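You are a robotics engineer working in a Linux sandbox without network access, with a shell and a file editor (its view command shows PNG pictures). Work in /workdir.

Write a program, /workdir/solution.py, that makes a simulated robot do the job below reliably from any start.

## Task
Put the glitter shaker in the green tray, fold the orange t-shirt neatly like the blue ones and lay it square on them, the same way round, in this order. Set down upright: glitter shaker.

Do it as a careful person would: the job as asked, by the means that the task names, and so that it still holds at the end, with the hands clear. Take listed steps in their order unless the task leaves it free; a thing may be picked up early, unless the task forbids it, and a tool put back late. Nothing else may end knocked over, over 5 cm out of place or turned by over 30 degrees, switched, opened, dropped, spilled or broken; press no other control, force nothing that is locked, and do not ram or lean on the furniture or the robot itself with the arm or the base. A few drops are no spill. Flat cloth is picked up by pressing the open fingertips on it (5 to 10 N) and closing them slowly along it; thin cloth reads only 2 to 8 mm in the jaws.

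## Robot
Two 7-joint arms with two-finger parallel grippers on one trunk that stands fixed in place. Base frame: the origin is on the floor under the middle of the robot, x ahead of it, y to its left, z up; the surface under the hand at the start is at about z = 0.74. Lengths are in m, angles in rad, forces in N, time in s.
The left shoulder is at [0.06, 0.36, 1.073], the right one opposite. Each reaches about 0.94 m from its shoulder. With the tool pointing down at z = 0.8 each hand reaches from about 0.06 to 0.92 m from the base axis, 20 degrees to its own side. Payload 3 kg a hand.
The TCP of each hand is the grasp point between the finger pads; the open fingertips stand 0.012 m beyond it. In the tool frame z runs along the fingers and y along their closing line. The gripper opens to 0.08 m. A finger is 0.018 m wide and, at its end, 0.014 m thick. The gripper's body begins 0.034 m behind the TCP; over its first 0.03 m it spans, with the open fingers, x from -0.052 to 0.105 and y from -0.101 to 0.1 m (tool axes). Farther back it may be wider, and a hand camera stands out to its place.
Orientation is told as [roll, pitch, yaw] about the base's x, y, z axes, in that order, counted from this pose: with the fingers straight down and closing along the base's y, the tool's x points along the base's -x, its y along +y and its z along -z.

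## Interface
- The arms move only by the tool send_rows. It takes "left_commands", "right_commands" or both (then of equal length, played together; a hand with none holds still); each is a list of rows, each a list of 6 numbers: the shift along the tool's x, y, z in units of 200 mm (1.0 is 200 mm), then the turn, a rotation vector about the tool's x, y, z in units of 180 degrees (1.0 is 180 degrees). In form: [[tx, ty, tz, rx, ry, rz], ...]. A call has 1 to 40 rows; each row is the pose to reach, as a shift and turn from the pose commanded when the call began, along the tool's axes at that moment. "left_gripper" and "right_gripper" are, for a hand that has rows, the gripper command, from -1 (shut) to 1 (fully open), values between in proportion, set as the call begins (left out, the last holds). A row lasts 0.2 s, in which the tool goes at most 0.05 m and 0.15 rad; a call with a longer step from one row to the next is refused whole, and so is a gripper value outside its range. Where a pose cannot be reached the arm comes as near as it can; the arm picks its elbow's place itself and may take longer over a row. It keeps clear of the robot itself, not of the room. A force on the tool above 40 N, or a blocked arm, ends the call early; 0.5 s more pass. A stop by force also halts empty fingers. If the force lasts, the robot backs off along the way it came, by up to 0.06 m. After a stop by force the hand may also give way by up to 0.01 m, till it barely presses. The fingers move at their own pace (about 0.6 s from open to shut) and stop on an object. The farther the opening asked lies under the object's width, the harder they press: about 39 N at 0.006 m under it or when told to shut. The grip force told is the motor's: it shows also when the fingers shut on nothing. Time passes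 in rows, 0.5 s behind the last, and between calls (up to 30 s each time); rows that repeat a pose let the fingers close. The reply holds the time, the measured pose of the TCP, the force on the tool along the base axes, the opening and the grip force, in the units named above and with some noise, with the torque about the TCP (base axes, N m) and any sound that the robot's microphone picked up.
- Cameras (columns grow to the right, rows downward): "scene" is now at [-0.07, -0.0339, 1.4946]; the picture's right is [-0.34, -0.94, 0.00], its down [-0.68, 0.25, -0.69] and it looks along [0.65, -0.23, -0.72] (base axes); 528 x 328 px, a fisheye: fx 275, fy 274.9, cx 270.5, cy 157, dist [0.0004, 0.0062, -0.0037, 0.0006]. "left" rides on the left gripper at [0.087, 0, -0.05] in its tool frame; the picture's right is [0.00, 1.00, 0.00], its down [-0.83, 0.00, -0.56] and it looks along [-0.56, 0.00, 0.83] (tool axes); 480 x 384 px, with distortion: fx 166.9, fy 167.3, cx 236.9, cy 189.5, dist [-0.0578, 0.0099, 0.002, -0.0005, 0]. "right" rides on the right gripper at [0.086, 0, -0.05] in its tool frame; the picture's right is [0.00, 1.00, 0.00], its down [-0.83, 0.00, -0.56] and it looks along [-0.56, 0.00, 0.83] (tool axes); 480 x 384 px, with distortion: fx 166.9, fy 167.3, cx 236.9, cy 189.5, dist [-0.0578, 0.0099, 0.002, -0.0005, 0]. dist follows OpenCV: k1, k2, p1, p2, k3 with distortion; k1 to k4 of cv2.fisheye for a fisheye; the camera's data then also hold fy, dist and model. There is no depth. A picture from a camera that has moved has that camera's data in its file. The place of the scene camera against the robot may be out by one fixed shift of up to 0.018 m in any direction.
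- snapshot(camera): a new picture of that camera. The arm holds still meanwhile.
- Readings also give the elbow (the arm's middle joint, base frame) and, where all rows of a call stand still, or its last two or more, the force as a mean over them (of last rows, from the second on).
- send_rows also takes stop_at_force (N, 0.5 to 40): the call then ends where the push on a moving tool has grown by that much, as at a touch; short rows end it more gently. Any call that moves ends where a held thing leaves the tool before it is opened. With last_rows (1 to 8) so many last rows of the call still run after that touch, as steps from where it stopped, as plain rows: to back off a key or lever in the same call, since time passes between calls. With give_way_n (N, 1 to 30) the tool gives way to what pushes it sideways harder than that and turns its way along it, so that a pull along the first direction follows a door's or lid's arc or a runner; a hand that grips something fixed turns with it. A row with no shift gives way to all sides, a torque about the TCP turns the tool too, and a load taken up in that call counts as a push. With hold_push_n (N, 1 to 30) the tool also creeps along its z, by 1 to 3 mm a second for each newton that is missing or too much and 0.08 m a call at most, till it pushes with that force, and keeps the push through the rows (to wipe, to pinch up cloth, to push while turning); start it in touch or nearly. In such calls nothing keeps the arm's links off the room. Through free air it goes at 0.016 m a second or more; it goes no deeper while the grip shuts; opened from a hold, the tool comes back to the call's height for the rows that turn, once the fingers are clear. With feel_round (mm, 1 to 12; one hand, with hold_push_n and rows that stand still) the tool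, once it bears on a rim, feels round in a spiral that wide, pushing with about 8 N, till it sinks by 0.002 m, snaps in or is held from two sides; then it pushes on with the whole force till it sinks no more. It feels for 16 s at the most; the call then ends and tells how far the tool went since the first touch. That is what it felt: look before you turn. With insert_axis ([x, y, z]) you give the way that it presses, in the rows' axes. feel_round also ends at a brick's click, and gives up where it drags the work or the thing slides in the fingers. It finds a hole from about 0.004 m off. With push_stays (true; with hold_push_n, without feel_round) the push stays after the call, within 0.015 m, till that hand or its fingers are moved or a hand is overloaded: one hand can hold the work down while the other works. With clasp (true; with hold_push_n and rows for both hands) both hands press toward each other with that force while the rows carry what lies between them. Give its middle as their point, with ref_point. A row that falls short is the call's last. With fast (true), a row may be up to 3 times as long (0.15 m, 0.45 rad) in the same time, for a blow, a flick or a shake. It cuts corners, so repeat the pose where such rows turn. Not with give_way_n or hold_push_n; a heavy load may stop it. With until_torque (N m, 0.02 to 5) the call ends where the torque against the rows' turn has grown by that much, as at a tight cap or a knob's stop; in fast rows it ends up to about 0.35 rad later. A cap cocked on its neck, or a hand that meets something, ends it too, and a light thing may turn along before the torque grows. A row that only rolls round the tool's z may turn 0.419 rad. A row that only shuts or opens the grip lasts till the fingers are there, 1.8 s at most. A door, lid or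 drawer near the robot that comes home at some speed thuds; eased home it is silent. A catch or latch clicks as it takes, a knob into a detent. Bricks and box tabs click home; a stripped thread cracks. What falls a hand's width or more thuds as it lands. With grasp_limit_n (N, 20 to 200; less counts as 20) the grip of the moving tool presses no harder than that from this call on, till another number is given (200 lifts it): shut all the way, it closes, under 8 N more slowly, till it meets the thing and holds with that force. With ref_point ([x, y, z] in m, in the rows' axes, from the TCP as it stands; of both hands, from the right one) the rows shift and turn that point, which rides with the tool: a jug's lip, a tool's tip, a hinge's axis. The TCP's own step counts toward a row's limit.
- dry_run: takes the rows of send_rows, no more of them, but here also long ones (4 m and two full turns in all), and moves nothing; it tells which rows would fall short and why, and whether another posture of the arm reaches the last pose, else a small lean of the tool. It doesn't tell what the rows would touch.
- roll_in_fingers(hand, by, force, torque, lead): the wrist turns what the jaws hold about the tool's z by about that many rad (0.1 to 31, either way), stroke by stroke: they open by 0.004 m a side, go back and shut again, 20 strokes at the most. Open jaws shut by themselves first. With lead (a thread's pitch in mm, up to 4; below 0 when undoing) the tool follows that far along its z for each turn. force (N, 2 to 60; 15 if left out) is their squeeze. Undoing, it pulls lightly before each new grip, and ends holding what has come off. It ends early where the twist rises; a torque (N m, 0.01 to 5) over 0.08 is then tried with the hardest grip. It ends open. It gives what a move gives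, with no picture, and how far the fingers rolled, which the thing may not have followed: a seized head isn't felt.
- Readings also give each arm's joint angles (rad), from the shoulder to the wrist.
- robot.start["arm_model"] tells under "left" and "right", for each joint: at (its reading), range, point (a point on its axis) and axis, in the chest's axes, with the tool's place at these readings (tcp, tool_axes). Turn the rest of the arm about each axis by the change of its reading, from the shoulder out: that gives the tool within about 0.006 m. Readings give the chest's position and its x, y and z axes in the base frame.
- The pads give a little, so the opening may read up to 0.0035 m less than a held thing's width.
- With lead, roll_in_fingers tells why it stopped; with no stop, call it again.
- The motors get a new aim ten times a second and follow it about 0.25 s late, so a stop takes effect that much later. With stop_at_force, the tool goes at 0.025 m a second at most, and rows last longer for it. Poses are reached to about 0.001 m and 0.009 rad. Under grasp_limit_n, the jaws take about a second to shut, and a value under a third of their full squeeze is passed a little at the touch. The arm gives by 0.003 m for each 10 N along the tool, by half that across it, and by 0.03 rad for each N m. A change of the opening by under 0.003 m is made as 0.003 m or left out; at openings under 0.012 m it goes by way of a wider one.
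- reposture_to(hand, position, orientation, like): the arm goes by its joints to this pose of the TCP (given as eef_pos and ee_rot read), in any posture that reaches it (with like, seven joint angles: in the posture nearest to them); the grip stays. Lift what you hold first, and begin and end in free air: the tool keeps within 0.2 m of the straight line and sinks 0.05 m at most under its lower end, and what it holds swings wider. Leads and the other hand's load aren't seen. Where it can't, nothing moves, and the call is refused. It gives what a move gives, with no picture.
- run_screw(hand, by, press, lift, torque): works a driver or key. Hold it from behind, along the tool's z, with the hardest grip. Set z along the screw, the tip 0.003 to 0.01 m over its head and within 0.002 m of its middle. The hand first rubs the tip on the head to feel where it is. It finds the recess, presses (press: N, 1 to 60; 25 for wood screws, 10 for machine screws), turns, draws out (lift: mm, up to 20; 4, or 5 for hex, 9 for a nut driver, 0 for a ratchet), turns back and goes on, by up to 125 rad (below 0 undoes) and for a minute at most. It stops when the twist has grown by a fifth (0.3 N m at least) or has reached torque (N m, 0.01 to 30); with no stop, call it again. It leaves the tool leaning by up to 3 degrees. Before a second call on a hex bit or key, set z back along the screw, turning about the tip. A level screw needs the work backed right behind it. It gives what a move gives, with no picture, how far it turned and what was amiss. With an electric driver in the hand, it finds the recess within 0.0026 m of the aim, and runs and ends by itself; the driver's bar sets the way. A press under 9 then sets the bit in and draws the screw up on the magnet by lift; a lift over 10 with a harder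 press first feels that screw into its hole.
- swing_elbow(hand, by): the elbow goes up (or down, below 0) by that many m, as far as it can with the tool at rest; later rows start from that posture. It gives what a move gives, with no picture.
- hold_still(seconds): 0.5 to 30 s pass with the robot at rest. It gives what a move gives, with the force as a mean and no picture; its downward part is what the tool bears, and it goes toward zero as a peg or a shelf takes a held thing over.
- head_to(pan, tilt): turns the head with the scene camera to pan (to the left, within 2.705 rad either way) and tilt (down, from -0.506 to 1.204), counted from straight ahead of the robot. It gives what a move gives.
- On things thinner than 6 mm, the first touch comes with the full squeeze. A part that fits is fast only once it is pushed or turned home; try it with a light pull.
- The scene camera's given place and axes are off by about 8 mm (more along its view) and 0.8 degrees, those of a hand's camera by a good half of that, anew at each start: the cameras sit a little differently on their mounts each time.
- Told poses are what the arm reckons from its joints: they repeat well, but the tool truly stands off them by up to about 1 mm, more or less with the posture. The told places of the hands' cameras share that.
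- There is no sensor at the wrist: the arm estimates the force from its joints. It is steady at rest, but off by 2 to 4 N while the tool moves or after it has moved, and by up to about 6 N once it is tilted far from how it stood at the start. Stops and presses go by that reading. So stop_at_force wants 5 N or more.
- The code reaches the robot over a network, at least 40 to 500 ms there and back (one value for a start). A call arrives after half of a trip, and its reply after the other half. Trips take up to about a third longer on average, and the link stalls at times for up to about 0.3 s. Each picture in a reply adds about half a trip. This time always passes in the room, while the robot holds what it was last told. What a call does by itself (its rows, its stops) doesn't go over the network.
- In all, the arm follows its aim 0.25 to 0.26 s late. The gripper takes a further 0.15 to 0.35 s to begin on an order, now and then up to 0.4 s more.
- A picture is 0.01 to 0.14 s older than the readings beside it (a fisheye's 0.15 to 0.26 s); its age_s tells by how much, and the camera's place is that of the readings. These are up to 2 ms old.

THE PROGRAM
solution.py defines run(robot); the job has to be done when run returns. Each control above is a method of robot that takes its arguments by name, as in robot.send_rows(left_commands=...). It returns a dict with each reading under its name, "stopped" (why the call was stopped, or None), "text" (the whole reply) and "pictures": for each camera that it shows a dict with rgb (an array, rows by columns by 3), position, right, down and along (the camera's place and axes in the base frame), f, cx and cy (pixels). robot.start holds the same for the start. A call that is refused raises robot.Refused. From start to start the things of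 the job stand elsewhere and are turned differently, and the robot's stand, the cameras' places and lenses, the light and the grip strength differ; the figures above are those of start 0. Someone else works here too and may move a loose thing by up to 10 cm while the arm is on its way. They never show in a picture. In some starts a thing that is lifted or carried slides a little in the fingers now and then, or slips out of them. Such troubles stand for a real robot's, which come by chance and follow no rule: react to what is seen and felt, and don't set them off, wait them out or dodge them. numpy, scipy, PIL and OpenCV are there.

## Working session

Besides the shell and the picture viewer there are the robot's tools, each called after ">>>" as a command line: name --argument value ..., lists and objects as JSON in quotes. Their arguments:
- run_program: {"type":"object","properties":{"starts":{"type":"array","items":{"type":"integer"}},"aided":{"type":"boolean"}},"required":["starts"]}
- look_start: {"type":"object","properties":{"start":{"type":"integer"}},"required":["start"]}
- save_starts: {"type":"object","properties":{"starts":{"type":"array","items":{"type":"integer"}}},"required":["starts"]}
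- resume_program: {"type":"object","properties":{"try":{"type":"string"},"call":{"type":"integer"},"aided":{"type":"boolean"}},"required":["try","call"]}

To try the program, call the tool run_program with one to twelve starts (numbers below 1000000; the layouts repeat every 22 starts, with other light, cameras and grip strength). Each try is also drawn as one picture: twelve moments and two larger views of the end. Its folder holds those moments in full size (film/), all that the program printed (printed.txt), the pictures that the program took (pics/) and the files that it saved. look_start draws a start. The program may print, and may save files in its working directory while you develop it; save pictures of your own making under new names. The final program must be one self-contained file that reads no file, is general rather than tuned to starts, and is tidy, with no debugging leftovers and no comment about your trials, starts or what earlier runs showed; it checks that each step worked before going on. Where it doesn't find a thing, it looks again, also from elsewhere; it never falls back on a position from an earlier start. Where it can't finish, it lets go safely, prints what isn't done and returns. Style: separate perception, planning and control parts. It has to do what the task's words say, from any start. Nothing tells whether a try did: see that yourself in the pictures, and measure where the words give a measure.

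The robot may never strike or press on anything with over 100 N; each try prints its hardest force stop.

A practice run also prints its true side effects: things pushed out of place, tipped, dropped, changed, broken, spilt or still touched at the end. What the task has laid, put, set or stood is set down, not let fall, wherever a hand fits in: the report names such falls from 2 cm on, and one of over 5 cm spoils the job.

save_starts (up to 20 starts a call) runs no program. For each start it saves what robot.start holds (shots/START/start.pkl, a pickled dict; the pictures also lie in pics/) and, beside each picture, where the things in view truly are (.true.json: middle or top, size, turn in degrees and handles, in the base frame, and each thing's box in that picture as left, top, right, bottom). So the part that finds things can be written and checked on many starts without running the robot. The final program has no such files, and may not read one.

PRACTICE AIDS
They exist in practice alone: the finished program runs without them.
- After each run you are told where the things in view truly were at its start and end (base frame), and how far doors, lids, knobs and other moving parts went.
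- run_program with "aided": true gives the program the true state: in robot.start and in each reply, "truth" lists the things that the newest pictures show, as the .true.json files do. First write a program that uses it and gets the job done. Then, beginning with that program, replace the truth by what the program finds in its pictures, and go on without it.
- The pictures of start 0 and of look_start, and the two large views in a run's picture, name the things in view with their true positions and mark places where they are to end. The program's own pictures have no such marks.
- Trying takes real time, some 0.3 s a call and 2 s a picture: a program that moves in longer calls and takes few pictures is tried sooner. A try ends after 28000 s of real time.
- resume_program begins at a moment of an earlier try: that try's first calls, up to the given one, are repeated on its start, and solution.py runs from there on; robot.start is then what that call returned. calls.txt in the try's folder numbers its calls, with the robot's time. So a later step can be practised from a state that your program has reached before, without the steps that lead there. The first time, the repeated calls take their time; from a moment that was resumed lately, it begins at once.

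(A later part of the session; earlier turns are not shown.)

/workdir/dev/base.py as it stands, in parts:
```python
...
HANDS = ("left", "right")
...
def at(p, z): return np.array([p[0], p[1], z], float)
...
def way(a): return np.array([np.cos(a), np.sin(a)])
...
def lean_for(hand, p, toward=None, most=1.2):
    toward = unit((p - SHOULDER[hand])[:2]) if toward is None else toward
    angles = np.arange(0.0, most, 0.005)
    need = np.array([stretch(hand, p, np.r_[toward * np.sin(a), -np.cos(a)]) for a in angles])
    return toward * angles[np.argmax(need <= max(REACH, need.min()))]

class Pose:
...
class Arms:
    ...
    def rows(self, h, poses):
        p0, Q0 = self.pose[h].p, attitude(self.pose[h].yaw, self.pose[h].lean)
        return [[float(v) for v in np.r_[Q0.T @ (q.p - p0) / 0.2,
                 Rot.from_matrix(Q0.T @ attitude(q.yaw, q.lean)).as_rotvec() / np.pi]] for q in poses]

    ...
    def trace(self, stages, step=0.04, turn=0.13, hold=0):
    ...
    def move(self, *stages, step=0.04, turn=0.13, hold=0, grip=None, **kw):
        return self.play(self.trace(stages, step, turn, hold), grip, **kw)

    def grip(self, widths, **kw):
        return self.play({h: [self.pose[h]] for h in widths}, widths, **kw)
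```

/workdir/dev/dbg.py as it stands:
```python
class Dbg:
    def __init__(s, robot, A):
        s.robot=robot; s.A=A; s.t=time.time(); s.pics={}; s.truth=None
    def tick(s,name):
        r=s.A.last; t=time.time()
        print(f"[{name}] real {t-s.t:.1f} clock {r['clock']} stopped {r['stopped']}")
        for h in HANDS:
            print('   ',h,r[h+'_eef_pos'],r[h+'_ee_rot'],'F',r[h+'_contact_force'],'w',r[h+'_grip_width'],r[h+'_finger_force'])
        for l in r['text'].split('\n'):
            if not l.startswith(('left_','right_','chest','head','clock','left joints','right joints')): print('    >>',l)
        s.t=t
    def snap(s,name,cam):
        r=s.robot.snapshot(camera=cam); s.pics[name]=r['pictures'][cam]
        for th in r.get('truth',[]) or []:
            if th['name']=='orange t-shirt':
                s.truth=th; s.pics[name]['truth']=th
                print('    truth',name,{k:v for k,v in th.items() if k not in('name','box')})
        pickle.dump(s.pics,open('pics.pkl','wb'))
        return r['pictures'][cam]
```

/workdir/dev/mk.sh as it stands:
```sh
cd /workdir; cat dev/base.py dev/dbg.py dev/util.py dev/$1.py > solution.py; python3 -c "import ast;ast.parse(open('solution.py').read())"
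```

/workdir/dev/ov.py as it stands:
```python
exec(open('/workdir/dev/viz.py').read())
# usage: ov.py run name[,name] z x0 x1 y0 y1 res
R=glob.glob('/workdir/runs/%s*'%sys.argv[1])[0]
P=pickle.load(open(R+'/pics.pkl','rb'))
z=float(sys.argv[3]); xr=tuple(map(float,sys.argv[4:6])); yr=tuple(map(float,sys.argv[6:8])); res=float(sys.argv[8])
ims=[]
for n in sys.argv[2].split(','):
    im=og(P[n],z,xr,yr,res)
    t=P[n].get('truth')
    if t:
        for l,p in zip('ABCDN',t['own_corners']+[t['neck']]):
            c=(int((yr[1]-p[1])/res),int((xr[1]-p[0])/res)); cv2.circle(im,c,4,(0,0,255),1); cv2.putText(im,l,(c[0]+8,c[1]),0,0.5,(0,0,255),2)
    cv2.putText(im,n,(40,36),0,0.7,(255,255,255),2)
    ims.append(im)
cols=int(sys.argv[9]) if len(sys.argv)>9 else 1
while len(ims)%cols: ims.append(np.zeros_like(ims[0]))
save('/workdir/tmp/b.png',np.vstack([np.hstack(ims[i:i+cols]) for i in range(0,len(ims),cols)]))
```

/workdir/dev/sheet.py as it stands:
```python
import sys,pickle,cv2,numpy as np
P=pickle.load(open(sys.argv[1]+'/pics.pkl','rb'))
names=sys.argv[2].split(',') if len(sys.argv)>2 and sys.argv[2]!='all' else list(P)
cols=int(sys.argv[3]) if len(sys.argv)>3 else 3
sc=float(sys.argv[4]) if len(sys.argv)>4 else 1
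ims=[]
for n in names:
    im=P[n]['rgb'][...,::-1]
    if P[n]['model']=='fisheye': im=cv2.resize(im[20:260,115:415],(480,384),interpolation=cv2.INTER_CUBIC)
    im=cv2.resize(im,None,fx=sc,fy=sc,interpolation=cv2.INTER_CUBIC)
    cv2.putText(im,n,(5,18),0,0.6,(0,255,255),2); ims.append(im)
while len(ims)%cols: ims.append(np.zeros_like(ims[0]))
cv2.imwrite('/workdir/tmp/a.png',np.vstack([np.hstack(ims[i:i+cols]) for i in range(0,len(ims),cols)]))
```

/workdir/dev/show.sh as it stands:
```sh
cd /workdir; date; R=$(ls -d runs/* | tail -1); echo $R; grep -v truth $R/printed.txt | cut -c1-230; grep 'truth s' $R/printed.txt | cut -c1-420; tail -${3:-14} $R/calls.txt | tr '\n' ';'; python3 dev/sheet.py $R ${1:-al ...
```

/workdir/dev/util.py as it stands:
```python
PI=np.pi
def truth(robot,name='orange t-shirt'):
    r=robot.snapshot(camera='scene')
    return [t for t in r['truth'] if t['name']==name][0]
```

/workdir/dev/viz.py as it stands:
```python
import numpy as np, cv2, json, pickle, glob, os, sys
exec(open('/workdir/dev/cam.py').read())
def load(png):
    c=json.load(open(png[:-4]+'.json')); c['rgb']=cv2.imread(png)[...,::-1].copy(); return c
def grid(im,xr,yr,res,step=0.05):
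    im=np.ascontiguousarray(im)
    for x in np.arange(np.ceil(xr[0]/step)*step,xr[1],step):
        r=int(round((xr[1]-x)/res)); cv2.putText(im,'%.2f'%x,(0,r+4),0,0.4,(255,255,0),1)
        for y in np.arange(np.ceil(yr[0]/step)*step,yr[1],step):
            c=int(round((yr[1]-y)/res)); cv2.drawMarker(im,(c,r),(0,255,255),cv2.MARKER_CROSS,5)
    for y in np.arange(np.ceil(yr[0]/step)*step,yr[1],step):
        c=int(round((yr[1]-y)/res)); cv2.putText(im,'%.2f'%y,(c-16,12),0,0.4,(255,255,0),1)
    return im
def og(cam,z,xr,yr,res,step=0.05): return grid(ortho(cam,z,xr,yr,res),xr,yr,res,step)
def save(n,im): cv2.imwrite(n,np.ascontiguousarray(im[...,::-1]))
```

>>> resume_program --try "runs/011_start0" --call 35 --aided true

```text
start 0: the program ran to its end; ended at 85 s after 13 calls; force stops 0; side effects: none; picture: runs/013_start0/film.png
truly, at the start (base frame, m): glitter shaker middle [0.706, -0.282, 0.766], turned 119.0 degrees; green tray top [0.74, 0.353, 0.744], turned -93.0 degrees; orange t-shirt middle [0.704, 0.06, 0.75], its own corners (two of the hem, then the upper outer ends) [[0.644, 0.157, 0.767], [0.622, 0.117, 0.742], [0.71, 0.245, 0.758], [0.664, -0.209, 0.741]], the middle of its top edge [0.67, -0.019, 0.772], 42% lying open; small tray middle [0.74, 0.353, 0.752], turned -93.0 degrees
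truly, at the end (base frame, m): glitter shaker middle [0.746, 0.376, 0.77], turned 120.0 degrees; green tray top [0.741, 0.361, 0.744], turned -91.0 degrees; orange t-shirt middle [0.635, 0.016, 0.747], its own corners (two of the hem, then the upper outer ends) [[0.767, -0.196, 0.743], [0.524, -0.241, 0.753], [0.656, 0.129, 0.777], [0.856, 0.115, 0.748]], the middle of its top edge [0.607, 0.222, 0.742], 69% lying open; folded blue t-shirt middle [0.719, -0.49, 0.771], turned -92.0 degrees; folded blue t-shirt middle [0.728, -0.501, 0.75], turned -95.0 degrees; small tray middle [0.741, 0.361, 0.752], turned -91.0 degrees
0.366, 0.149, 0.781], [0.856, 0.115, 0.748]], 'lies_open': 0.88, 'neck': [0.605, 0.221, 0.742]}
    truth l4 {'centre': [0.604, 0.02, 0.744], 'corners': [[0.827, 0.151, 0.748], [0.366, 0.157, 0.768], [0.465, -0.24, 0.748], [0.775, -0.191, 0.746]], 'top_z': 0.785, 'own_corners': [[0.765, -0.197, 0.744], [0.473, -0.233, 0.74], [0.366, 0.149, 0.781], [0.856, 0.115, 0.748]], 'lies_open': 0.88, 'neck': [0.605, 0.221, 0.742]}
    truth r4 {'centre': [0.604, 0.02, 0.744], 'corners': [[0.827, 0.151, 0.748], [0.366, 0.157, 0.768], [0.465, -0.24, 0.748], [0.775, -0.191, 0.746]], 'top_z': 0.785, 'own_corners': [[0.765, -0.197, 0.744], [0.473, -0.233, 0.74], [0.366, 0.149, 0.781], [0.856, 0.115, 0.748]], 'lies_open': 0.88, 'neck': [0.605, 0.221, 0.742]}
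frame {'O': array([ 0.60849038, -0.2439869 ]), 'eu': array([-0.0075062 ,  0.99997183])} 0.44757569192260654
[fold] real 23.8 clock 79.7 stopped None
    left [0.6374, 0.141, 0.7792] [0.005, 0.005, -1.571] F [-0.3, 0.1, -0.6] w 0.0023 39.0
    right [0.5484, -0.2318, 0.7697] [0.0, 0.002, 1.569] F [-1.3, -0.9, 1.0] w 0.0025 12.4
[open] real 6.3 clock 80.9 stopped None
    left [0.6374, 0.1412, 0.779] [0.005, 0.005, -1.569] F [-0.1, 0.2, -0.9] w 0.0302 0.0
    right [0.5485, -0.2319, 0.7696] [0.0, 0.002, 1.569] F [-1.3, -1.0, 1.0] w 0.0295 0.0
[look] real 7.1 clock 84.6 stopped None
    left [0.6606, 0.1202, 0.9997] [0.002, 0.096, 0.0] F [-0.3, -0.5, 0.0] w 0.0302 0.1
    right [0.6608, -0.2992, 1.0] [-0.002, -0.002, -0.005] F [-0.4, 0.7, 0.0] w 0.0295 0.1
    truth l5 {'centre': [0.635, 0.016, 0.747], 'corners': [[0.54, 0.231, 0.75], [0.512, -0.251, 0.749], [0.776, -0.19, 0.745], [0.868, 0.113, 0.746]], 'top_z': 0.777, 'own_corners': [[0.767, -0.196, 0.743], [0.524, -0.241, 0.753], [0.656, 0.129, 0.777], [0.856, 0.115, 0.748]], 'lies_open': 0.69, 'neck': [0.607, 0.222, 0.742]}
    truth r5 {'centre': [0.635, 0.016, 0.747], 'corners': [[0.54, 0.231, 0.75], [0.512, -0.251, 0.749], [0.776, -0.19, 0.745], [0.868, 0.113, 0.746]], 'top_z': 0.777, 'own_corners': [[0.767, -0.196, 0.743], [0.524, -0.241, 0.753], [0.656, 0.129, 0.777], [0.856, 0.115, 0.748]], 'lies_open': 0.69, 'neck': [0.607, 0.222, 0.742]}
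    truth s5 {'centre': [0.635, 0.016, 0.747], 'corners': [[0.54, 0.231, 0.75], [0.512, -0.251, 0.749], [0.776, -0.19, 0.745], [0.868, 0.113, 0.746]], 'top_z': 0.777, 'own_corners': [[0.767, -0.196, 0.743], [0.524, -0.241, 0.753], [0.656, 0.129, 0.777], [0.856, 0.115, 0.748]], 'lies_open': 0.69, 'neck': [0.607, 0.222, 0.742]}
```

```bash
cd /workdir; bash /workdir/dev/show.sh all 3 16; python3 dev/ov.py 013 l4,l5 0.75 0.42 0.95 -0.32 0.32 0.0007
```

```text
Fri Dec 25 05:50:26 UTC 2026
runs/013_start0
[start] real 16.3 clock 69.5 stopped None
    left [0.8482, 0.2361, 1.2864] [0.548, -0.079, -1.593] F [-0.7, 1.7, -0.7] w 0.0023 39.0
    right [0.9151, -0.1426, 1.2549] [-0.914, -0.195, 1.665] F [1.3, 0.3, 1.1] w 0.0025 12.3
[laid] real 33.9 clock 76.2 stopped None
    left [0.3657, 0.1502, 0.7786] [-0.002, -0.004, -1.569] F [-0.4, 0.6, -0.4] w 0.0023 39.2
    right [0.4628, -0.222, 0.7696] [-0.002, 0.002, 1.569] F [-0.1, -1.0, 1.4] w 0.0025 12.2
frame {'O': array([ 0.60849038, -0.2439869 ]), 'eu': array([-0.0075062 ,  0.99997183])} 0.44757569192260654
[fold] real 23.8 clock 79.7 stopped None
    left [0.6374, 0.141, 0.7792] [0.005, 0.005, -1.571] F [-0.3, 0.1, -0.6] w 0.0023 39.0
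    right [0.5484, -0.2318, 0.7697] [0.0, 0.002, 1.569] F [-1.3, -0.9, 1.0] w 0.0025 12.4
[open] real 6.3 clock 80.9 stopped None
    left [0.6374, 0.1412, 0.779] [0.005, 0.005, -1.569] F [-0.1, 0.2, -0.9] w 0.0302 0.0
    right [0.5485, -0.2319, 0.7696] [0.0, 0.002, 1.569] F [-1.3, -1.0, 1.0] w 0.0295 0.0
[look] real 7.1 clock 84.6 stopped None
    left [0.6606, 0.1202, 0.9997] [0.002, 0.096, 0.0] F [-0.3, -0.5, 0.0] w 0.0302 0.1
    right [0.6608, -0.2992, 1.0] [-0.002, -0.002, -0.005] F [-0.4, 0.7, 0.0] w 0.0295 0.1
    truth s3 {'centre': [0.892, 0.071, 1.052], 'corners': [[0.943, 0.24, 0.974], [0.851, 0.242, 1.282], [0.904, -0.165, 0.92], [0.936, -0.162, 1.045]], 'top_z': 1.293, 'own_corners': [[0.93, -0.161, 0.931], [0.93, -0.151, 1.224], [0.847, 0.236, 1.289], [0.892, 0.127, 0.787]], 'lies_open': 0.15, 'neck': [0.932, 0.223, 1.031]}
    truth s4 {'centre': [0.604, 0.02, 0.744], 'corners': [[0.827, 0.151, 0.748], [0.365, 0.157, 0.768], [0.465, -0.24, 0.748], [0.775, -0.191, 0.746]], 'top_z': 0.785, 'own_corners': [[0.765, -0.197, 0.744], [0.473, -0.233, 0.74], [0.366, 0.149, 0.781], [0.856, 0.115, 0.748]], 'lies_open': 0.88, 'neck': [0.605, 0.221, 0.742]}
    truth s5 {'centre': [0.635, 0.016, 0.747], 'corners': [[0.54, 0.231, 0.75], [0.512, -0.251, 0.749], [0.776, -0.19, 0.745], [0.868, 0.113, 0.746]], 'top_z': 0.777, 'own_corners': [[0.767, -0.196, 0.743], [0.524, -0.241, 0.753], [0.656, 0.129, 0.777], [0.856, 0.115, 0.748]], 'lies_open': 0.69, 'neck': [0.607, 0.222, 0.742]}
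33 61.2 s send_rows;34 61.2 s snapshot;35 65.3 s send_rows;36 69.5 s send_rows;37 69.5 s snapshot;38 74.2 s send_rows;39 76.2 s send_rows;40 76.2 s snapshot;41 76.3 s snapshot;42 76.5 s snapshot;43 79.7 s send_rows;44 80.9 s send_rows;45 84.6 s send_rows;46 84.7 s snapshot;47 84.8 s snapshot;48 84.9 s snapshot;
```

View /workdir/tmp/a.png

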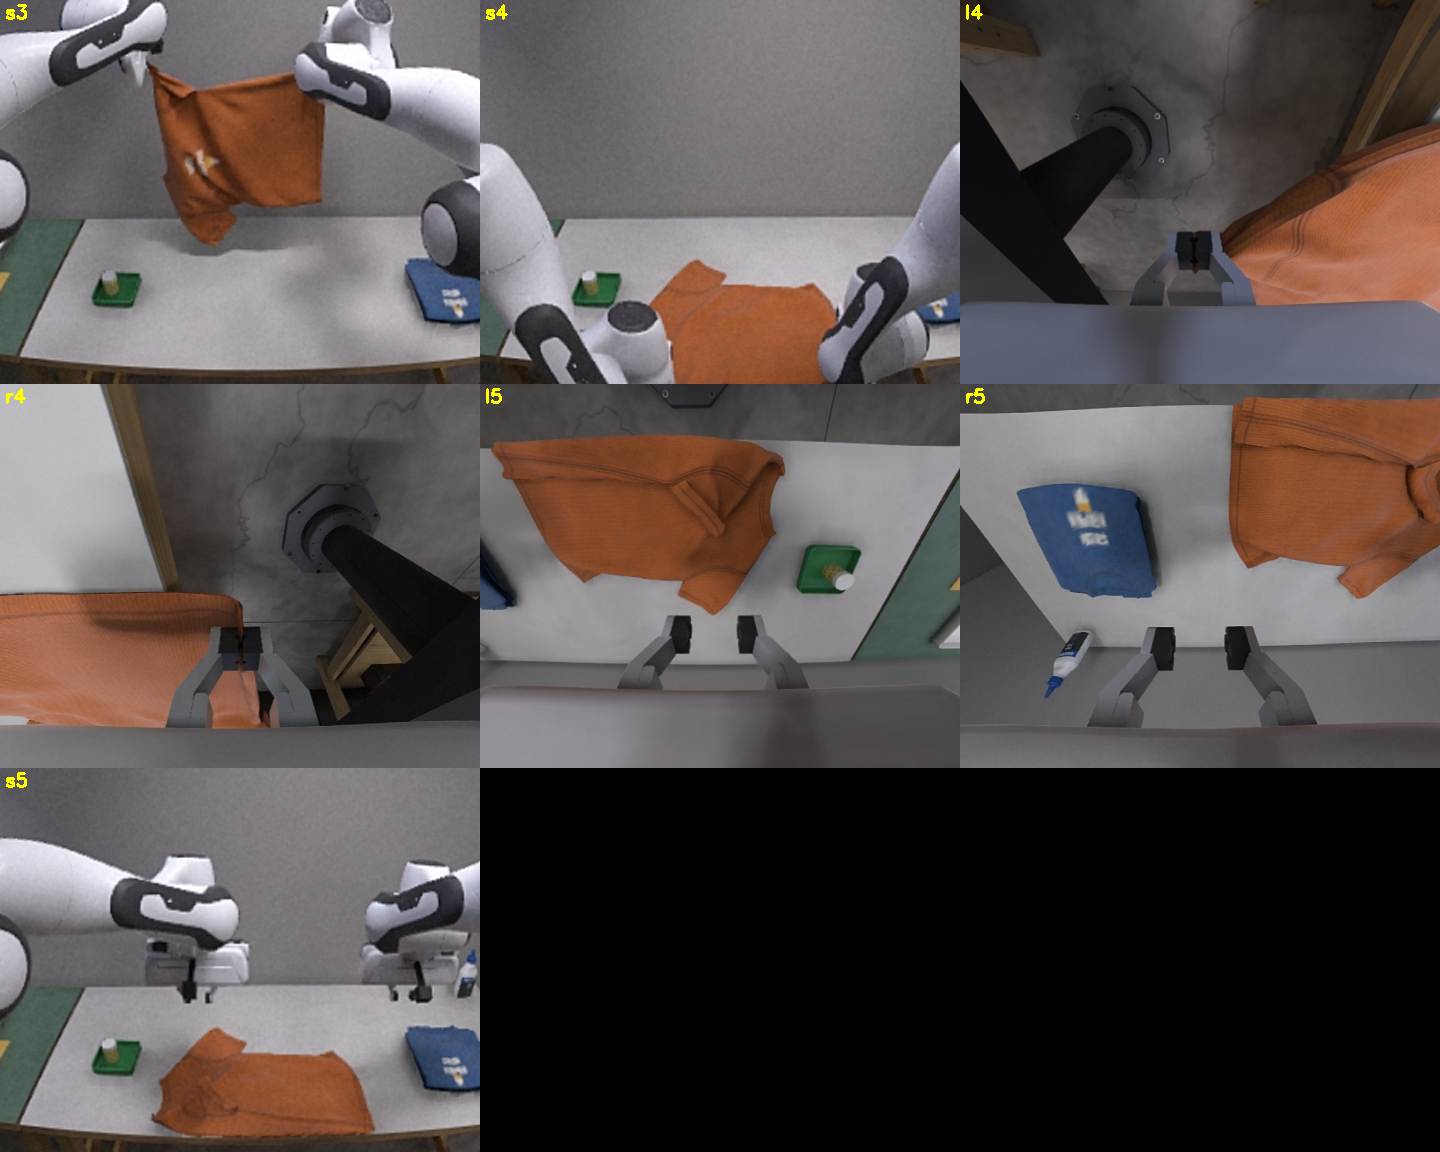

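View /workdir/tmp/b.png

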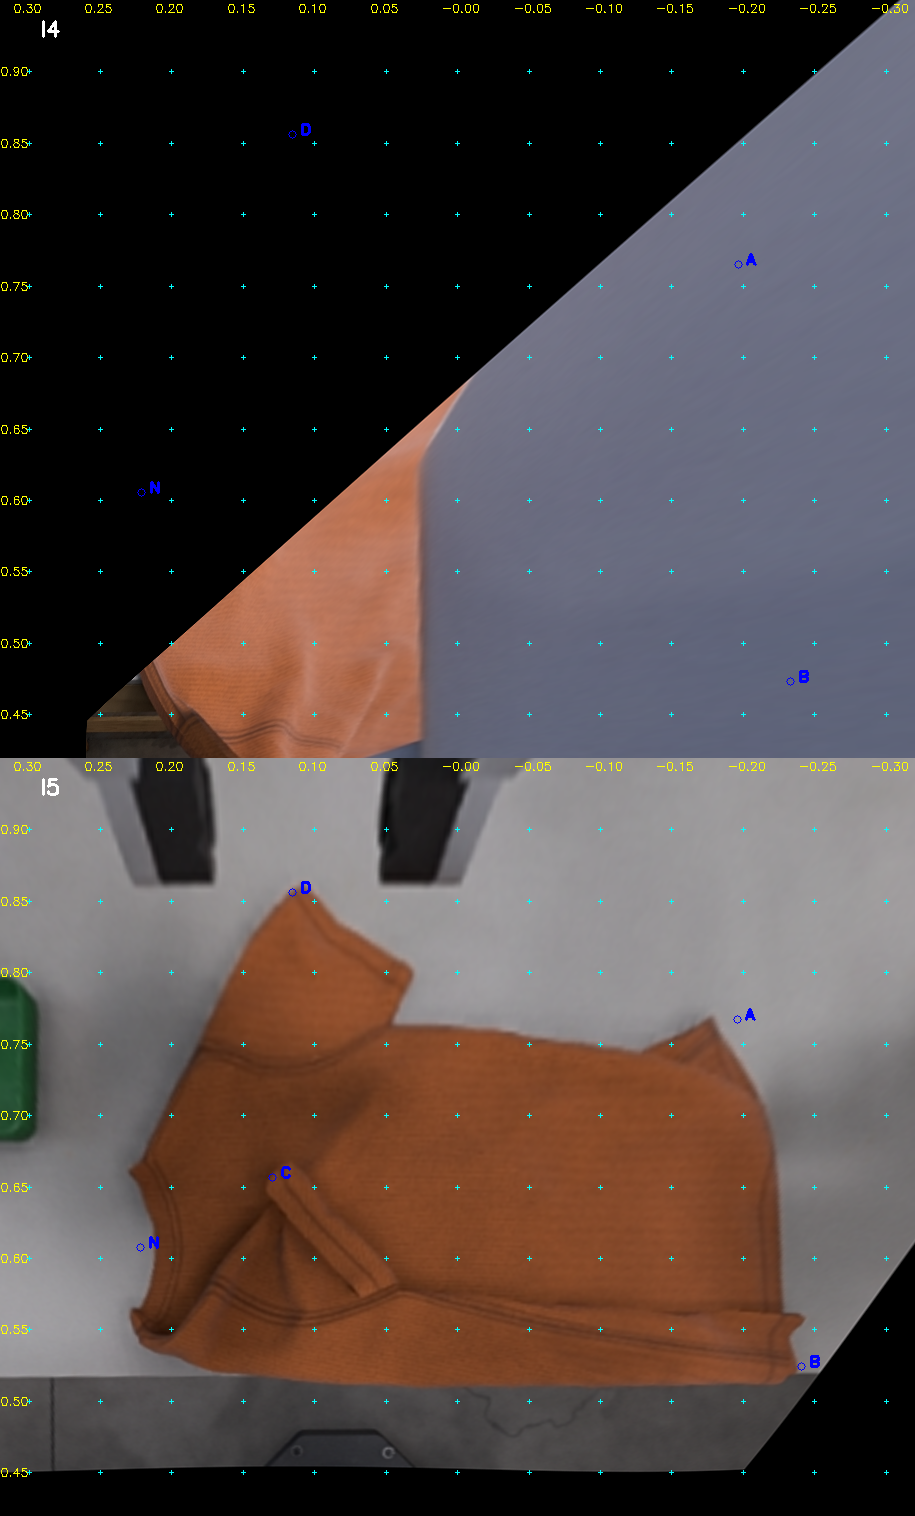

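```bash
cd /workdir; cat > dev/e10.py <<'E'
def run(robot):
    A = Arms(robot); D=Dbg(robot,A)
    L=np.array([0.838,0.112]); R=np.array([0.748,-0.182])
    ll=lean_for('left',at(L,0.753),toward=np.array([1.,0])); print(ll)
    A.move(dict(left=Pose(at(L,0.80),0,ll),right=Pose(at(R,0.80),PI/2)),step=0.048,grip={'left':0.03,'right':0.03})
    A.move(dict(left=Pose(at(L,0.7535),0,ll),right=Pose(at(R,0.7525),PI/2)),step=0.02); D.tick('touch')
    D.snap('l0','left'); D.snap('r0','right')
    A.grip({'left':0,'right':0}); D.tick('shut')
    D.snap('l1','left'); D.snap('r1','right')
    xc=0.712
    def over(s,**k):
        out={}
        for h,G,yaw in (('left',L,-0.6*min(1,s)),('right',np.array([0.765,-0.205]),PI/2)):
            r=G[0]-xc
            out[h]=Pose([xc+r*np.cos(s),G[1]+(0.015*s/3 if h=='left' else 0),max(0.75+r*np.sin(s)*0.75,0.775)],yaw)
        return dict(out,**k)
    A.move(*[over(s) for s in (0.5,1.0,1.5,2.0,2.4,2.8)],step=0.03); D.tick('fold')
    D.snap('l2','left'); D.snap('r2','right')
    A.grip({'left':0.03,'right':0.03}); D.tick('open')
    A.move({h:Pose(A.pose[h].p+[0,0,0.08],A.pose[h].yaw) for h in HANDS},
           dict(left=Pose([0.66,0.12,1.0],0,[-0.1,0]),right=Pose([0.66,-0.3,1.0],0)),step=0.048); D.tick('look')
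    D.snap('l5','left'); D.snap('r5','right'); D.snap('s5','scene')
    def dry(name,*stages):
        paths=A.trace(stages,step=0.1,turn=0.4)
        r=robot.dry_run(**{h+'_commands':A.rows(h,p) for h,p in paths.items()})
        print(name,len(paths['left']),r['text'][:500])
    for yl,yr in ((-PI,0),(-PI/2,PI/2),(0,0),(-PI/2,0),(-PI,PI/2)):
        for lean in (0,0.3):
            dry((round(yl,1),round(yr,1),lean),dict(left=Pose([0.695,0.19,0.85],yl,[-lean*0.5,0])),
                dict(left=Pose([0.695,0.19,0.757],yl,[-lean*0.5,0]),right=Pose([0.535,0.19,0.757],yr,[lean,0])))
E
bash dev/mk.sh e10
```

```text
(no output)
```

>>> resume_program --try "runs/013_start0" --call 45 --aided true

```text
start 0: the program ran to its end; ended at 105 s after 25 calls; force stops 0; side effects: none; picture: runs/014_start0/film.png
truly, at the start (base frame, m): glitter shaker middle [0.706, -0.282, 0.766], turned 119.0 degrees; green tray top [0.74, 0.353, 0.744], turned -93.0 degrees; orange t-shirt middle [0.704, 0.06, 0.75], its own corners (two of the hem, then the upper outer ends) [[0.644, 0.157, 0.767], [0.622, 0.117, 0.742], [0.71, 0.245, 0.758], [0.664, -0.209, 0.741]], the middle of its top edge [0.67, -0.019, 0.772], 42% lying open; small tray middle [0.74, 0.353, 0.752], turned -93.0 degrees
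truly, at the end (base frame, m): glitter shaker middle [0.746, 0.376, 0.77], turned 120.0 degrees; green tray top [0.741, 0.361, 0.744], turned -91.0 degrees; orange t-shirt middle [0.601, 0.016, 0.75], its own corners (two of the hem, then the upper outer ends) [[0.682, -0.219, 0.765], [0.524, -0.241, 0.752], [0.617, 0.121, 0.761], [0.615, 0.115, 0.777]], the middle of its top edge [0.609, 0.222, 0.742], 48% lying open; folded blue t-shirt middle [0.719, -0.49, 0.771], turned -92.0 degrees; folded blue t-shirt middle [0.728, -0.501, 0.75], turned -95.0 degrees; small tray middle [0.741, 0.361, 0.752], turned -91.0 degrees
, 'corners': [[0.671, 0.225, 0.751], [0.542, 0.232, 0.751], [0.512, -0.251, 0.749], [0.676, -0.237, 0.748]], 'top_z': 0.783, 'own_corners': [[0.682, -0.219, 0.765], [0.524, -0.241, 0.752], [0.617, 0.121, 0.761], [0.615, 0.115, 0.777]], 'lies_open': 0.48, 'neck': [0.609, 0.222, 0.742]}
    truth r5 {'centre': [0.601, 0.016, 0.75], 'corners': [[0.671, 0.225, 0.751], [0.542, 0.232, 0.751], [0.512, -0.251, 0.749], [0.676, -0.237, 0.748]], 'top_z': 0.783, 'own_corners': [[0.682, -0.219, 0.765], [0.524, -0.241, 0.752], [0.617, 0.121, 0.761], [0.615, 0.115, 0.777]], 'lies_open': 0.48, 'neck': [0.609, 0.222, 0.742]}
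    truth s5 {'centre': [0.601, 0.016, 0.75], 'corners': [[0.671, 0.225, 0.751], [0.542, 0.232, 0.751], [0.512, -0.251, 0.749], [0.676, -0.237, 0.748]], 'top_z': 0.783, 'own_corners': [[0.682, -0.219, 0.765], [0.524, -0.241, 0.752], [0.617, 0.121, 0.761], [0.615, 0.115, 0.777]], 'lies_open': 0.48, 'neck': [0.609, 0.222, 0.742]}
(-3.1, 0, 0) 14 left hand would fall short: row 14 (row 14: the arm would meet the other arm; short by 0.015 m and 0.0 rad; another posture of the arm reaches the last pose)
right hand would fall short: row 14 (row 14: the arm would meet the other arm; short by 0.094 m and 0.0 rad; another posture of the arm reaches the last pose)
(-3.1, 0, 0.3) 14 every row is in reach
(-1.6, 1.6, 0) 10 right hand would fall short: row 9, 10 (row 9: the arm would meet the other arm; short by 0.044 m and 0.122 rad; another posture of the arm reaches the last pose)
(-1.6, 1.6, 0.3) 10 every row is in reach
(0, 0, 0) 8 left hand would fall short: row 8 (row 8: the arm would meet the other arm; short by 0.015 m and 0.0 rad; another posture of the arm reaches the last pose)
right hand would fall short: row 8 (row 8: the arm would meet the other arm; short by 0.094 m and 0.0 rad; another posture of the arm reaches the last pose)
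(0, 0, 0.3) 8 every row is in reach
(-1.6, 0, 0) 10 left hand would fall short: row 10 (row 10: the arm would meet the other arm; short by 0.015 m and 0.0 rad; another posture of the arm reaches the last pose)
right hand would fall short: row 10 (row 10: the arm would meet the other arm; short by 0.094 m and 0.0 rad; another posture of the arm reaches the last pose)
(-1.6, 0, 0.3) 10 every row is in reach
(-3.1, 1.6, 0) 14 right hand would fall short: row 13, 14 (row 13: the arm would meet the other arm; short by 0.028 m and 0.07 rad; another posture of the arm reaches the last pose)
(-3.1, 1.6, 0.3) 14 every row is in reach
```

```bash
cd /workdir; sed -i 's/cut -c1-230/cut -c1-400/' dev/show.sh; bash /workdir/dev/show.sh all 3 26; python3 dev/ov.py 014 l5 0.75 0.42 0.95 -0.32 0.32 0.0006
```

```text
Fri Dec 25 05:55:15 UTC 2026
runs/014_start0
[0.195 0.   ]
[touch] real 6.5 clock 89.2 stopped None
    left [0.8385, 0.1116, 0.7562] [-0.002, -0.195, 0.002] F [-1.3, 1.0, 7.0] w 0.0302 0.1
    right [0.7479, -0.1812, 0.7551] [0.002, 0.002, 1.571] F [-0.3, -1.2, 5.3] w 0.0295 0.4
[shut] real 30.8 clock 95.0 stopped None
    left [0.8381, 0.1112, 0.7563] [-0.004, -0.199, 0.002] F [0.1, 0.4, 4.9] w 0.0038 9.7
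    right [0.7477, -0.1807, 0.7548] [0.002, 0.002, 1.571] F [-0.3, -0.6, 5.4] w 0.003 15.1
[fold] real 21.5 clock 99.0 stopped None
    left [0.5929, 0.1249, 0.7815] [0.002, -0.002, -0.595] F [0.5, -0.4, 0.0] w 0.0036 9.5
    right [0.6614, -0.2049, 0.7751] [0.002, 0.002, 1.571] F [0.9, -1.1, 1.9] w 0.003 15.4
[open] real 9.7 clock 100.4 stopped None
    left [0.5929, 0.1248, 0.7817] [0.002, 0.0, -0.595] F [0.2, 0.0, -0.1] w 0.0296 0.1
    right [0.6616, -0.2049, 0.7754] [0.002, 0.002, 1.571] F [1.2, -1.4, 2.0] w 0.03 0.0
[look] real 8.5 clock 104.0 stopped None
    left [0.6602, 0.1193, 0.9993] [0.0, 0.105, 0.002] F [0.0, 0.6, -0.6] w 0.0296 0.1
    right [0.6599, -0.2998, 1.0] [0.004, -0.002, 0.002] F [1.0, -0.7, 0.1] w 0.03 0.0
(-3.1, 0, 0) 14 left hand would fall short: row 14 (row 14: the arm would meet the other arm; short by 0.015 m and 0.0 rad; another posture of the arm reaches the last pose)
right hand would fall short: row 14 (row 14: the arm would meet the other arm; short by 0.094 m and 0.0 rad; another posture of the arm reaches the last pose)
(-3.1, 0, 0.3) 14 every row is in reach
(-1.6, 1.6, 0) 10 right hand would fall short: row 9, 10 (row 9: the arm would meet the other arm; short by 0.044 m and 0.122 rad; another posture of the arm reaches the last pose)
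(-1.6, 1.6, 0.3) 10 every row is in reach
(0, 0, 0) 8 left hand would fall short: row 8 (row 8: the arm would meet the other arm; short by 0.015 m and 0.0 rad; another posture of the arm reaches the last pose)
right hand would fall short: row 8 (row 8: the arm would meet the other arm; short by 0.094 m and 0.0 rad; another posture of the arm reaches the last pose)
(0, 0, 0.3) 8 every row is in reach
(-1.6, 0, 0) 10 left hand would fall short: row 10 (row 10: the arm would meet the other arm; short by 0.015 m and 0.0 rad; another posture of the arm reaches the last pose)
right hand would fall short: row 10 (row 10: the arm would meet the other arm; short by 0.094 m and 0.0 rad; another posture of the arm reaches the last pose)
(-1.6, 0, 0.3) 10 every row is in reach
(-3.1, 1.6, 0) 14 right hand would fall short: row 13, 14 (row 13: the arm would meet the other arm; short by 0.028 m and 0.07 rad; another posture of the arm reaches the last pose)
(-3.1, 1.6, 0.3) 14 every row is in reach
    truth s5 {'centre': [0.601, 0.016, 0.75], 'corners': [[0.671, 0.225, 0.751], [0.542, 0.232, 0.751], [0.512, -0.251, 0.749], [0.676, -0.237, 0.748]], 'top_z': 0.783, 'own_corners': [[0.682, -0.219, 0.765], [0.524, -0.241, 0.752], [0.617, 0.121, 0.761], [0.615, 0.115, 0.777]], 'lies_open': 0.48, 'neck': [0.609, 0.222, 0.742]}
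45 84.6 s send_rows;46 88.0 s send_rows;47 89.2 s send_rows;48 89.2 s snapshot;49 89.4 s snapshot;50 95.0 s send_rows;51 95.0 s snapshot;52 95.2 s snapshot;53 99.0 s send_rows;54 99.1 s snapshot;55 99.2 s snapshot;56 100.4 s send_rows;57 104.0 s send_rows;58 104.1 s snapshot;59 104.2 s snapshot;60 104.3 s snapshot;61 104.4 s dry_run;62 104.5 s dry_run;63 104.5 s dry_run;64 104.6 s dry_run;65 104.7 s dry_run;66 104.7 s dry_run;67 104.8 s dry_run;68 104.9 s dry_run;69 105.0 s dry_run;70 105.0 s dry_run;
```

View /workdir/tmp/a.png

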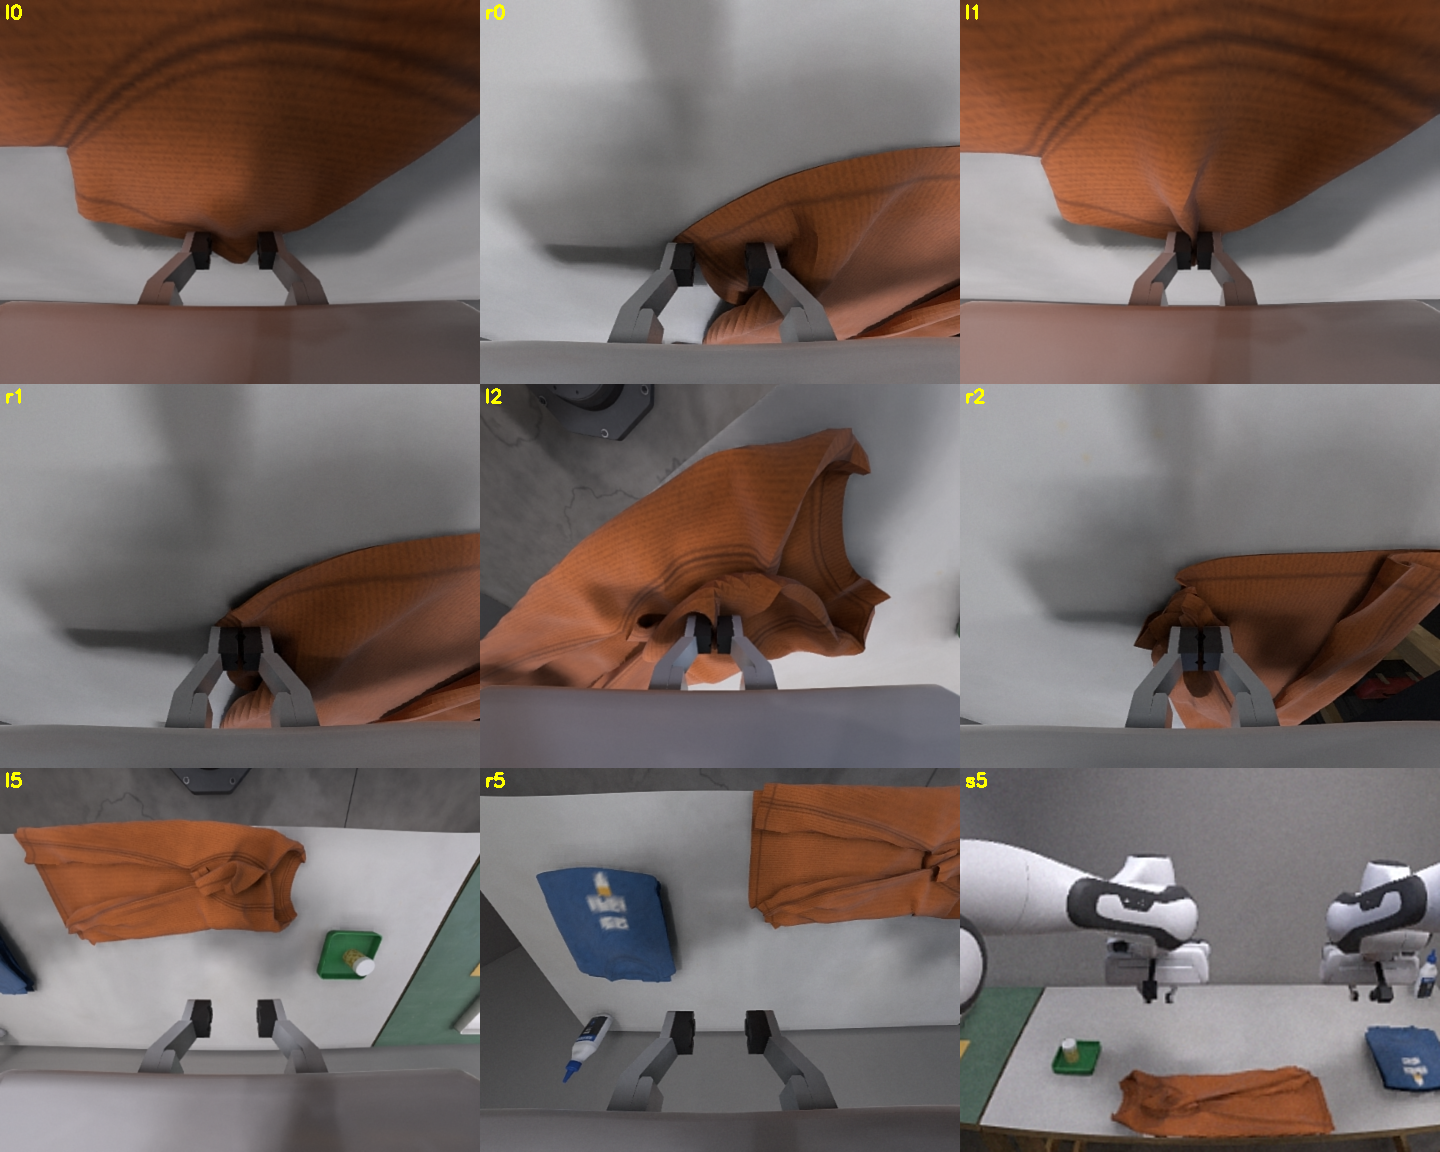

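View /workdir/tmp/b.png

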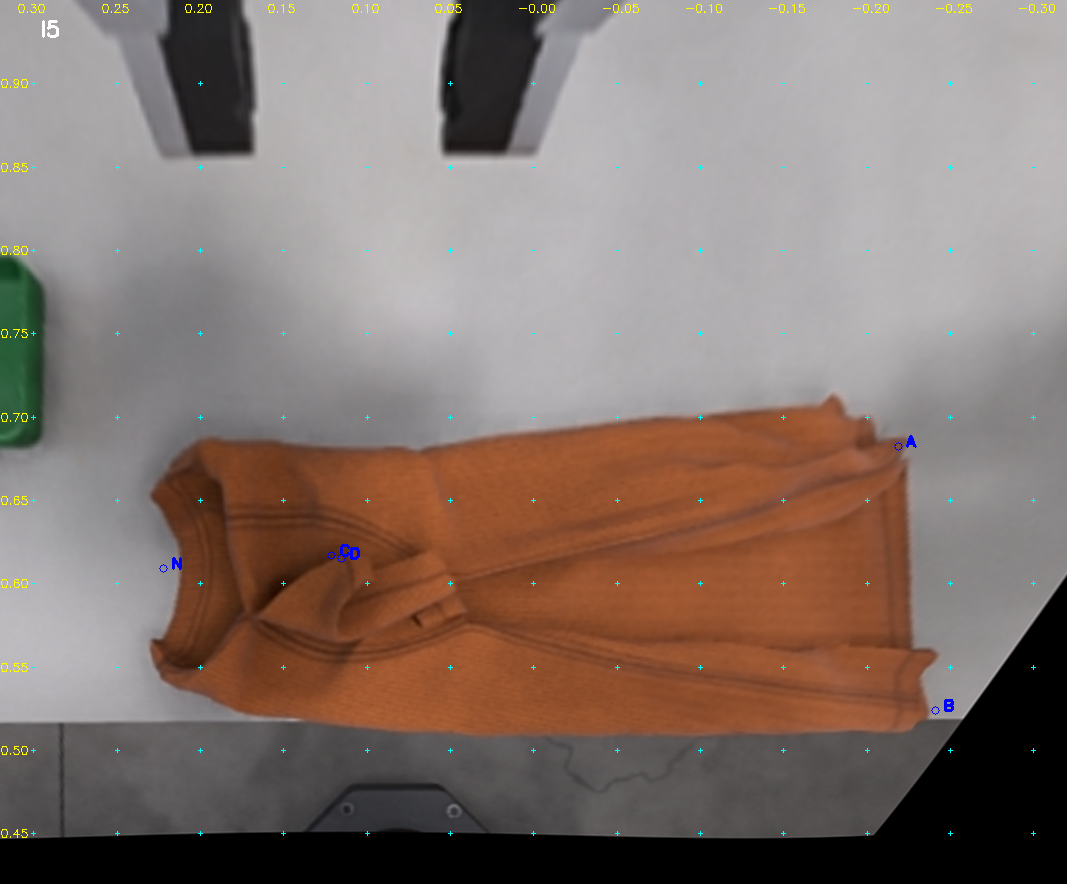

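```bash
cd /workdir; cat > dev/e11.py <<'E'
def run(robot):
    A = Arms(robot); D=Dbg(robot,A)
    R=np.array([0.607,0.190])
    A.move(dict(left=Pose([0.55,0.42,1.05],-PI/2),right=Pose([0.6,0.05,0.95],0)),dict(right=Pose(at(R,0.81),0,[0,0])),step=0.048,grip={'left':0.08,'right':0.035})
    A.move(dict(right=Pose(at(R,0.753),0,[0,0])),step=0.02); D.tick('touch')
    D.snap('r0','right')
    A.grip({'right':0}); D.tick('shut')
    D.snap('r1','right')
    A.move(dict(right=Pose([0.607,0.15,0.90],0)),step=0.035); D.snap('s1','scene')
    A.move(dict(right=Pose([0.62,-0.02,1.12],0.3)),dict(right=Pose([0.66,-0.12,1.27],PI/2),left=Pose([0.55,0.25,1.0],-PI/2,[0,-0.6])),step=0.04,hold=3); D.tick('hang')
    D.snap('s2','scene'); D.snap('l2','left')
    P=np.array([0.719,-0.49]); e=way(np.radians(-2))
    def Z(s,h,**k): return dict(right=Pose(at(P+e*s,0.785+h),PI/2),**k)
    A.move(Z(0.14,0.50,hold=4),step=0.035); D.tick('over'); D.snap('s3','scene')
    A.move(Z(0.125,0.44),Z(-0.11,0.22),step=0.03); D.tick('half'); D.snap('s4','scene'); D.snap('r4','right')
    A.move(Z(-0.06,0.19),Z(0.04,0.09),Z(0.09,0.035),step=0.03); D.tick('fold'); D.snap('s5','scene'); D.snap('r5','right')
    A.grip({'right':0.03})
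    A.move(dict(right=Pose(A.pose['right'].p+[0,0,0.08],PI/2)),dict(right=Pose([0.74,-0.49,1.0],0,[-0.1,0])),step=0.048,grip={'right':0.03}); D.tick('look')
    D.snap('r6','right'); D.snap('s6','scene')
E
bash dev/mk.sh e11
```

```text
(no output)
```

>>> resume_program --try "runs/014_start0" --call 57 --aided true

```text
start 0: the program ran to its end; ended at 133 s after 22 calls; force stops 0; side effects: none; picture: runs/015_start0/film.png
truly, at the start (base frame, m): glitter shaker middle [0.706, -0.282, 0.766], turned 119.0 degrees; green tray top [0.74, 0.353, 0.744], turned -93.0 degrees; orange t-shirt middle [0.704, 0.06, 0.75], its own corners (two of the hem, then the upper outer ends) [[0.644, 0.157, 0.767], [0.622, 0.117, 0.742], [0.71, 0.245, 0.758], [0.664, -0.209, 0.741]], the middle of its top edge [0.67, -0.019, 0.772], 42% lying open; small tray middle [0.74, 0.353, 0.752], turned -93.0 degrees
truly, at the end (base frame, m): glitter shaker middle [0.746, 0.376, 0.77], turned 120.0 degrees; green tray top [0.741, 0.361, 0.744], turned -91.0 degrees; orange t-shirt middle [0.767, -0.47, 0.795], its own corners (two of the hem, then the upper outer ends) [[0.852, -0.536, 0.747], [0.877, -0.418, 0.741], [0.837, -0.455, 0.78], [0.753, -0.522, 0.808]], the middle of its top edge [0.674, -0.4, 0.805], 25% lying open; folded blue t-shirt middle [0.719, -0.49, 0.771], turned -92.0 degrees; folded blue t-shirt middle [0.728, -0.501, 0.75], turned -95.0 degrees; small tray middle [0.741, 0.361, 0.752], turned -91.0 degrees; glue bottle middle [1.01, -0.65, 0.827], turned -75.0 degrees
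 1.0059] [-0.004, 0.0, 1.573] F [0.4, -0.5, 1.0] w 0.0023 39.0
    truth s4 {'centre': [0.74, -0.471, 0.823], 'corners': [[0.626, -0.373, 0.8], [0.623, -0.529, 0.933], [0.849, -0.565, 0.749], [0.942, -0.423, 0.742]], 'top_z': 1.007, 'own_corners': [[0.852, -0.538, 0.751], [0.876, -0.418, 0.741], [0.837, -0.455, 0.78], [0.67, -0.52, 0.945]], 'lies_open': 0.28, 'neck': [0.614, -0.4, 0.854]}
    truth r4 {'centre': [0.74, -0.471, 0.823], 'corners': [[0.588, -0.406, 0.91], [0.633, -0.542, 0.892], [0.849, -0.565, 0.749], [0.942, -0.423, 0.742]], 'top_z': 1.006, 'own_corners': [[0.852, -0.538, 0.751], [0.876, -0.418, 0.741], [0.837, -0.455, 0.78], [0.669, -0.521, 0.943]], 'lies_open': 0.28, 'neck': [0.611, -0.401, 0.853]}
[fold] real 28.0 clock 127.9 stopped None
    left [0.5496, 0.2503, 0.9994] [0.004, -0.601, -1.573] F [-1.0, 1.4, -1.2] w 0.0798 0.0
    right [0.8091, -0.4943, 0.8202] [0.003, 0.0, 1.574] F [0.1, -1.4, 1.2] w 0.0023 38.8
    truth s5 {'centre': [0.769, -0.47, 0.795], 'corners': [[0.635, -0.369, 0.798], [0.643, -0.496, 0.803], [0.856, -0.559, 0.746], [0.942, -0.423, 0.742]], 'top_z': 0.84, 'own_corners': [[0.852, -0.538, 0.749], [0.877, -0.418, 0.741], [0.837, -0.455, 0.78], [0.755, -0.52, 0.808]], 'lies_open': 0.24, 'neck': [0.683, -0.404, 0.808]}
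    truth r5 {'centre': [0.769, -0.47, 0.795], 'corners': [[0.635, -0.369, 0.798], [0.643, -0.496, 0.803], [0.856, -0.559, 0.746], [0.942, -0.423, 0.742]], 'top_z': 0.84, 'own_corners': [[0.852, -0.538, 0.749], [0.877, -0.418, 0.741], [0.837, -0.455, 0.78], [0.755, -0.52, 0.808]], 'lies_open': 0.24, 'neck': [0.683, -0.404, 0.807]}
[look] real 26.0 clock 132.8 stopped None
    left [0.5496, 0.2502, 0.9993] [0.004, -0.601, -1.573] F [-0.9, 2.2, -1.0] w 0.0798 0.1
    right [0.74, -0.4907, 0.9996] [-0.003, 0.105, -0.003] F [0.5, 0.4, 2.0] w 0.0302 0.0
    truth r6 {'centre': [0.767, -0.47, 0.795], 'corners': [[0.629, -0.369, 0.79], [0.631, -0.488, 0.795], [0.881, -0.537, 0.744], [0.942, -0.423, 0.742]], 'top_z': 0.845, 'own_corners': [[0.852, -0.536, 0.747], [0.877, -0.418, 0.741], [0.837, -0.455, 0.78], [0.753, -0.522, 0.808]], 'lies_open': 0.25, 'neck': [0.674, -0.4, 0.805]}
    truth s6 {'centre': [0.767, -0.47, 0.795], 'corners': [[0.629, -0.369, 0.79], [0.631, -0.488, 0.795], [0.881, -0.537, 0.744], [0.942, -0.423, 0.742]], 'top_z': 0.845, 'own_corners': [[0.852, -0.536, 0.747], [0.877, -0.418, 0.741], [0.837, -0.455, 0.78], [0.753, -0.522, 0.808]], 'lies_open': 0.25, 'neck': [0.674, -0.4, 0.805]}
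```

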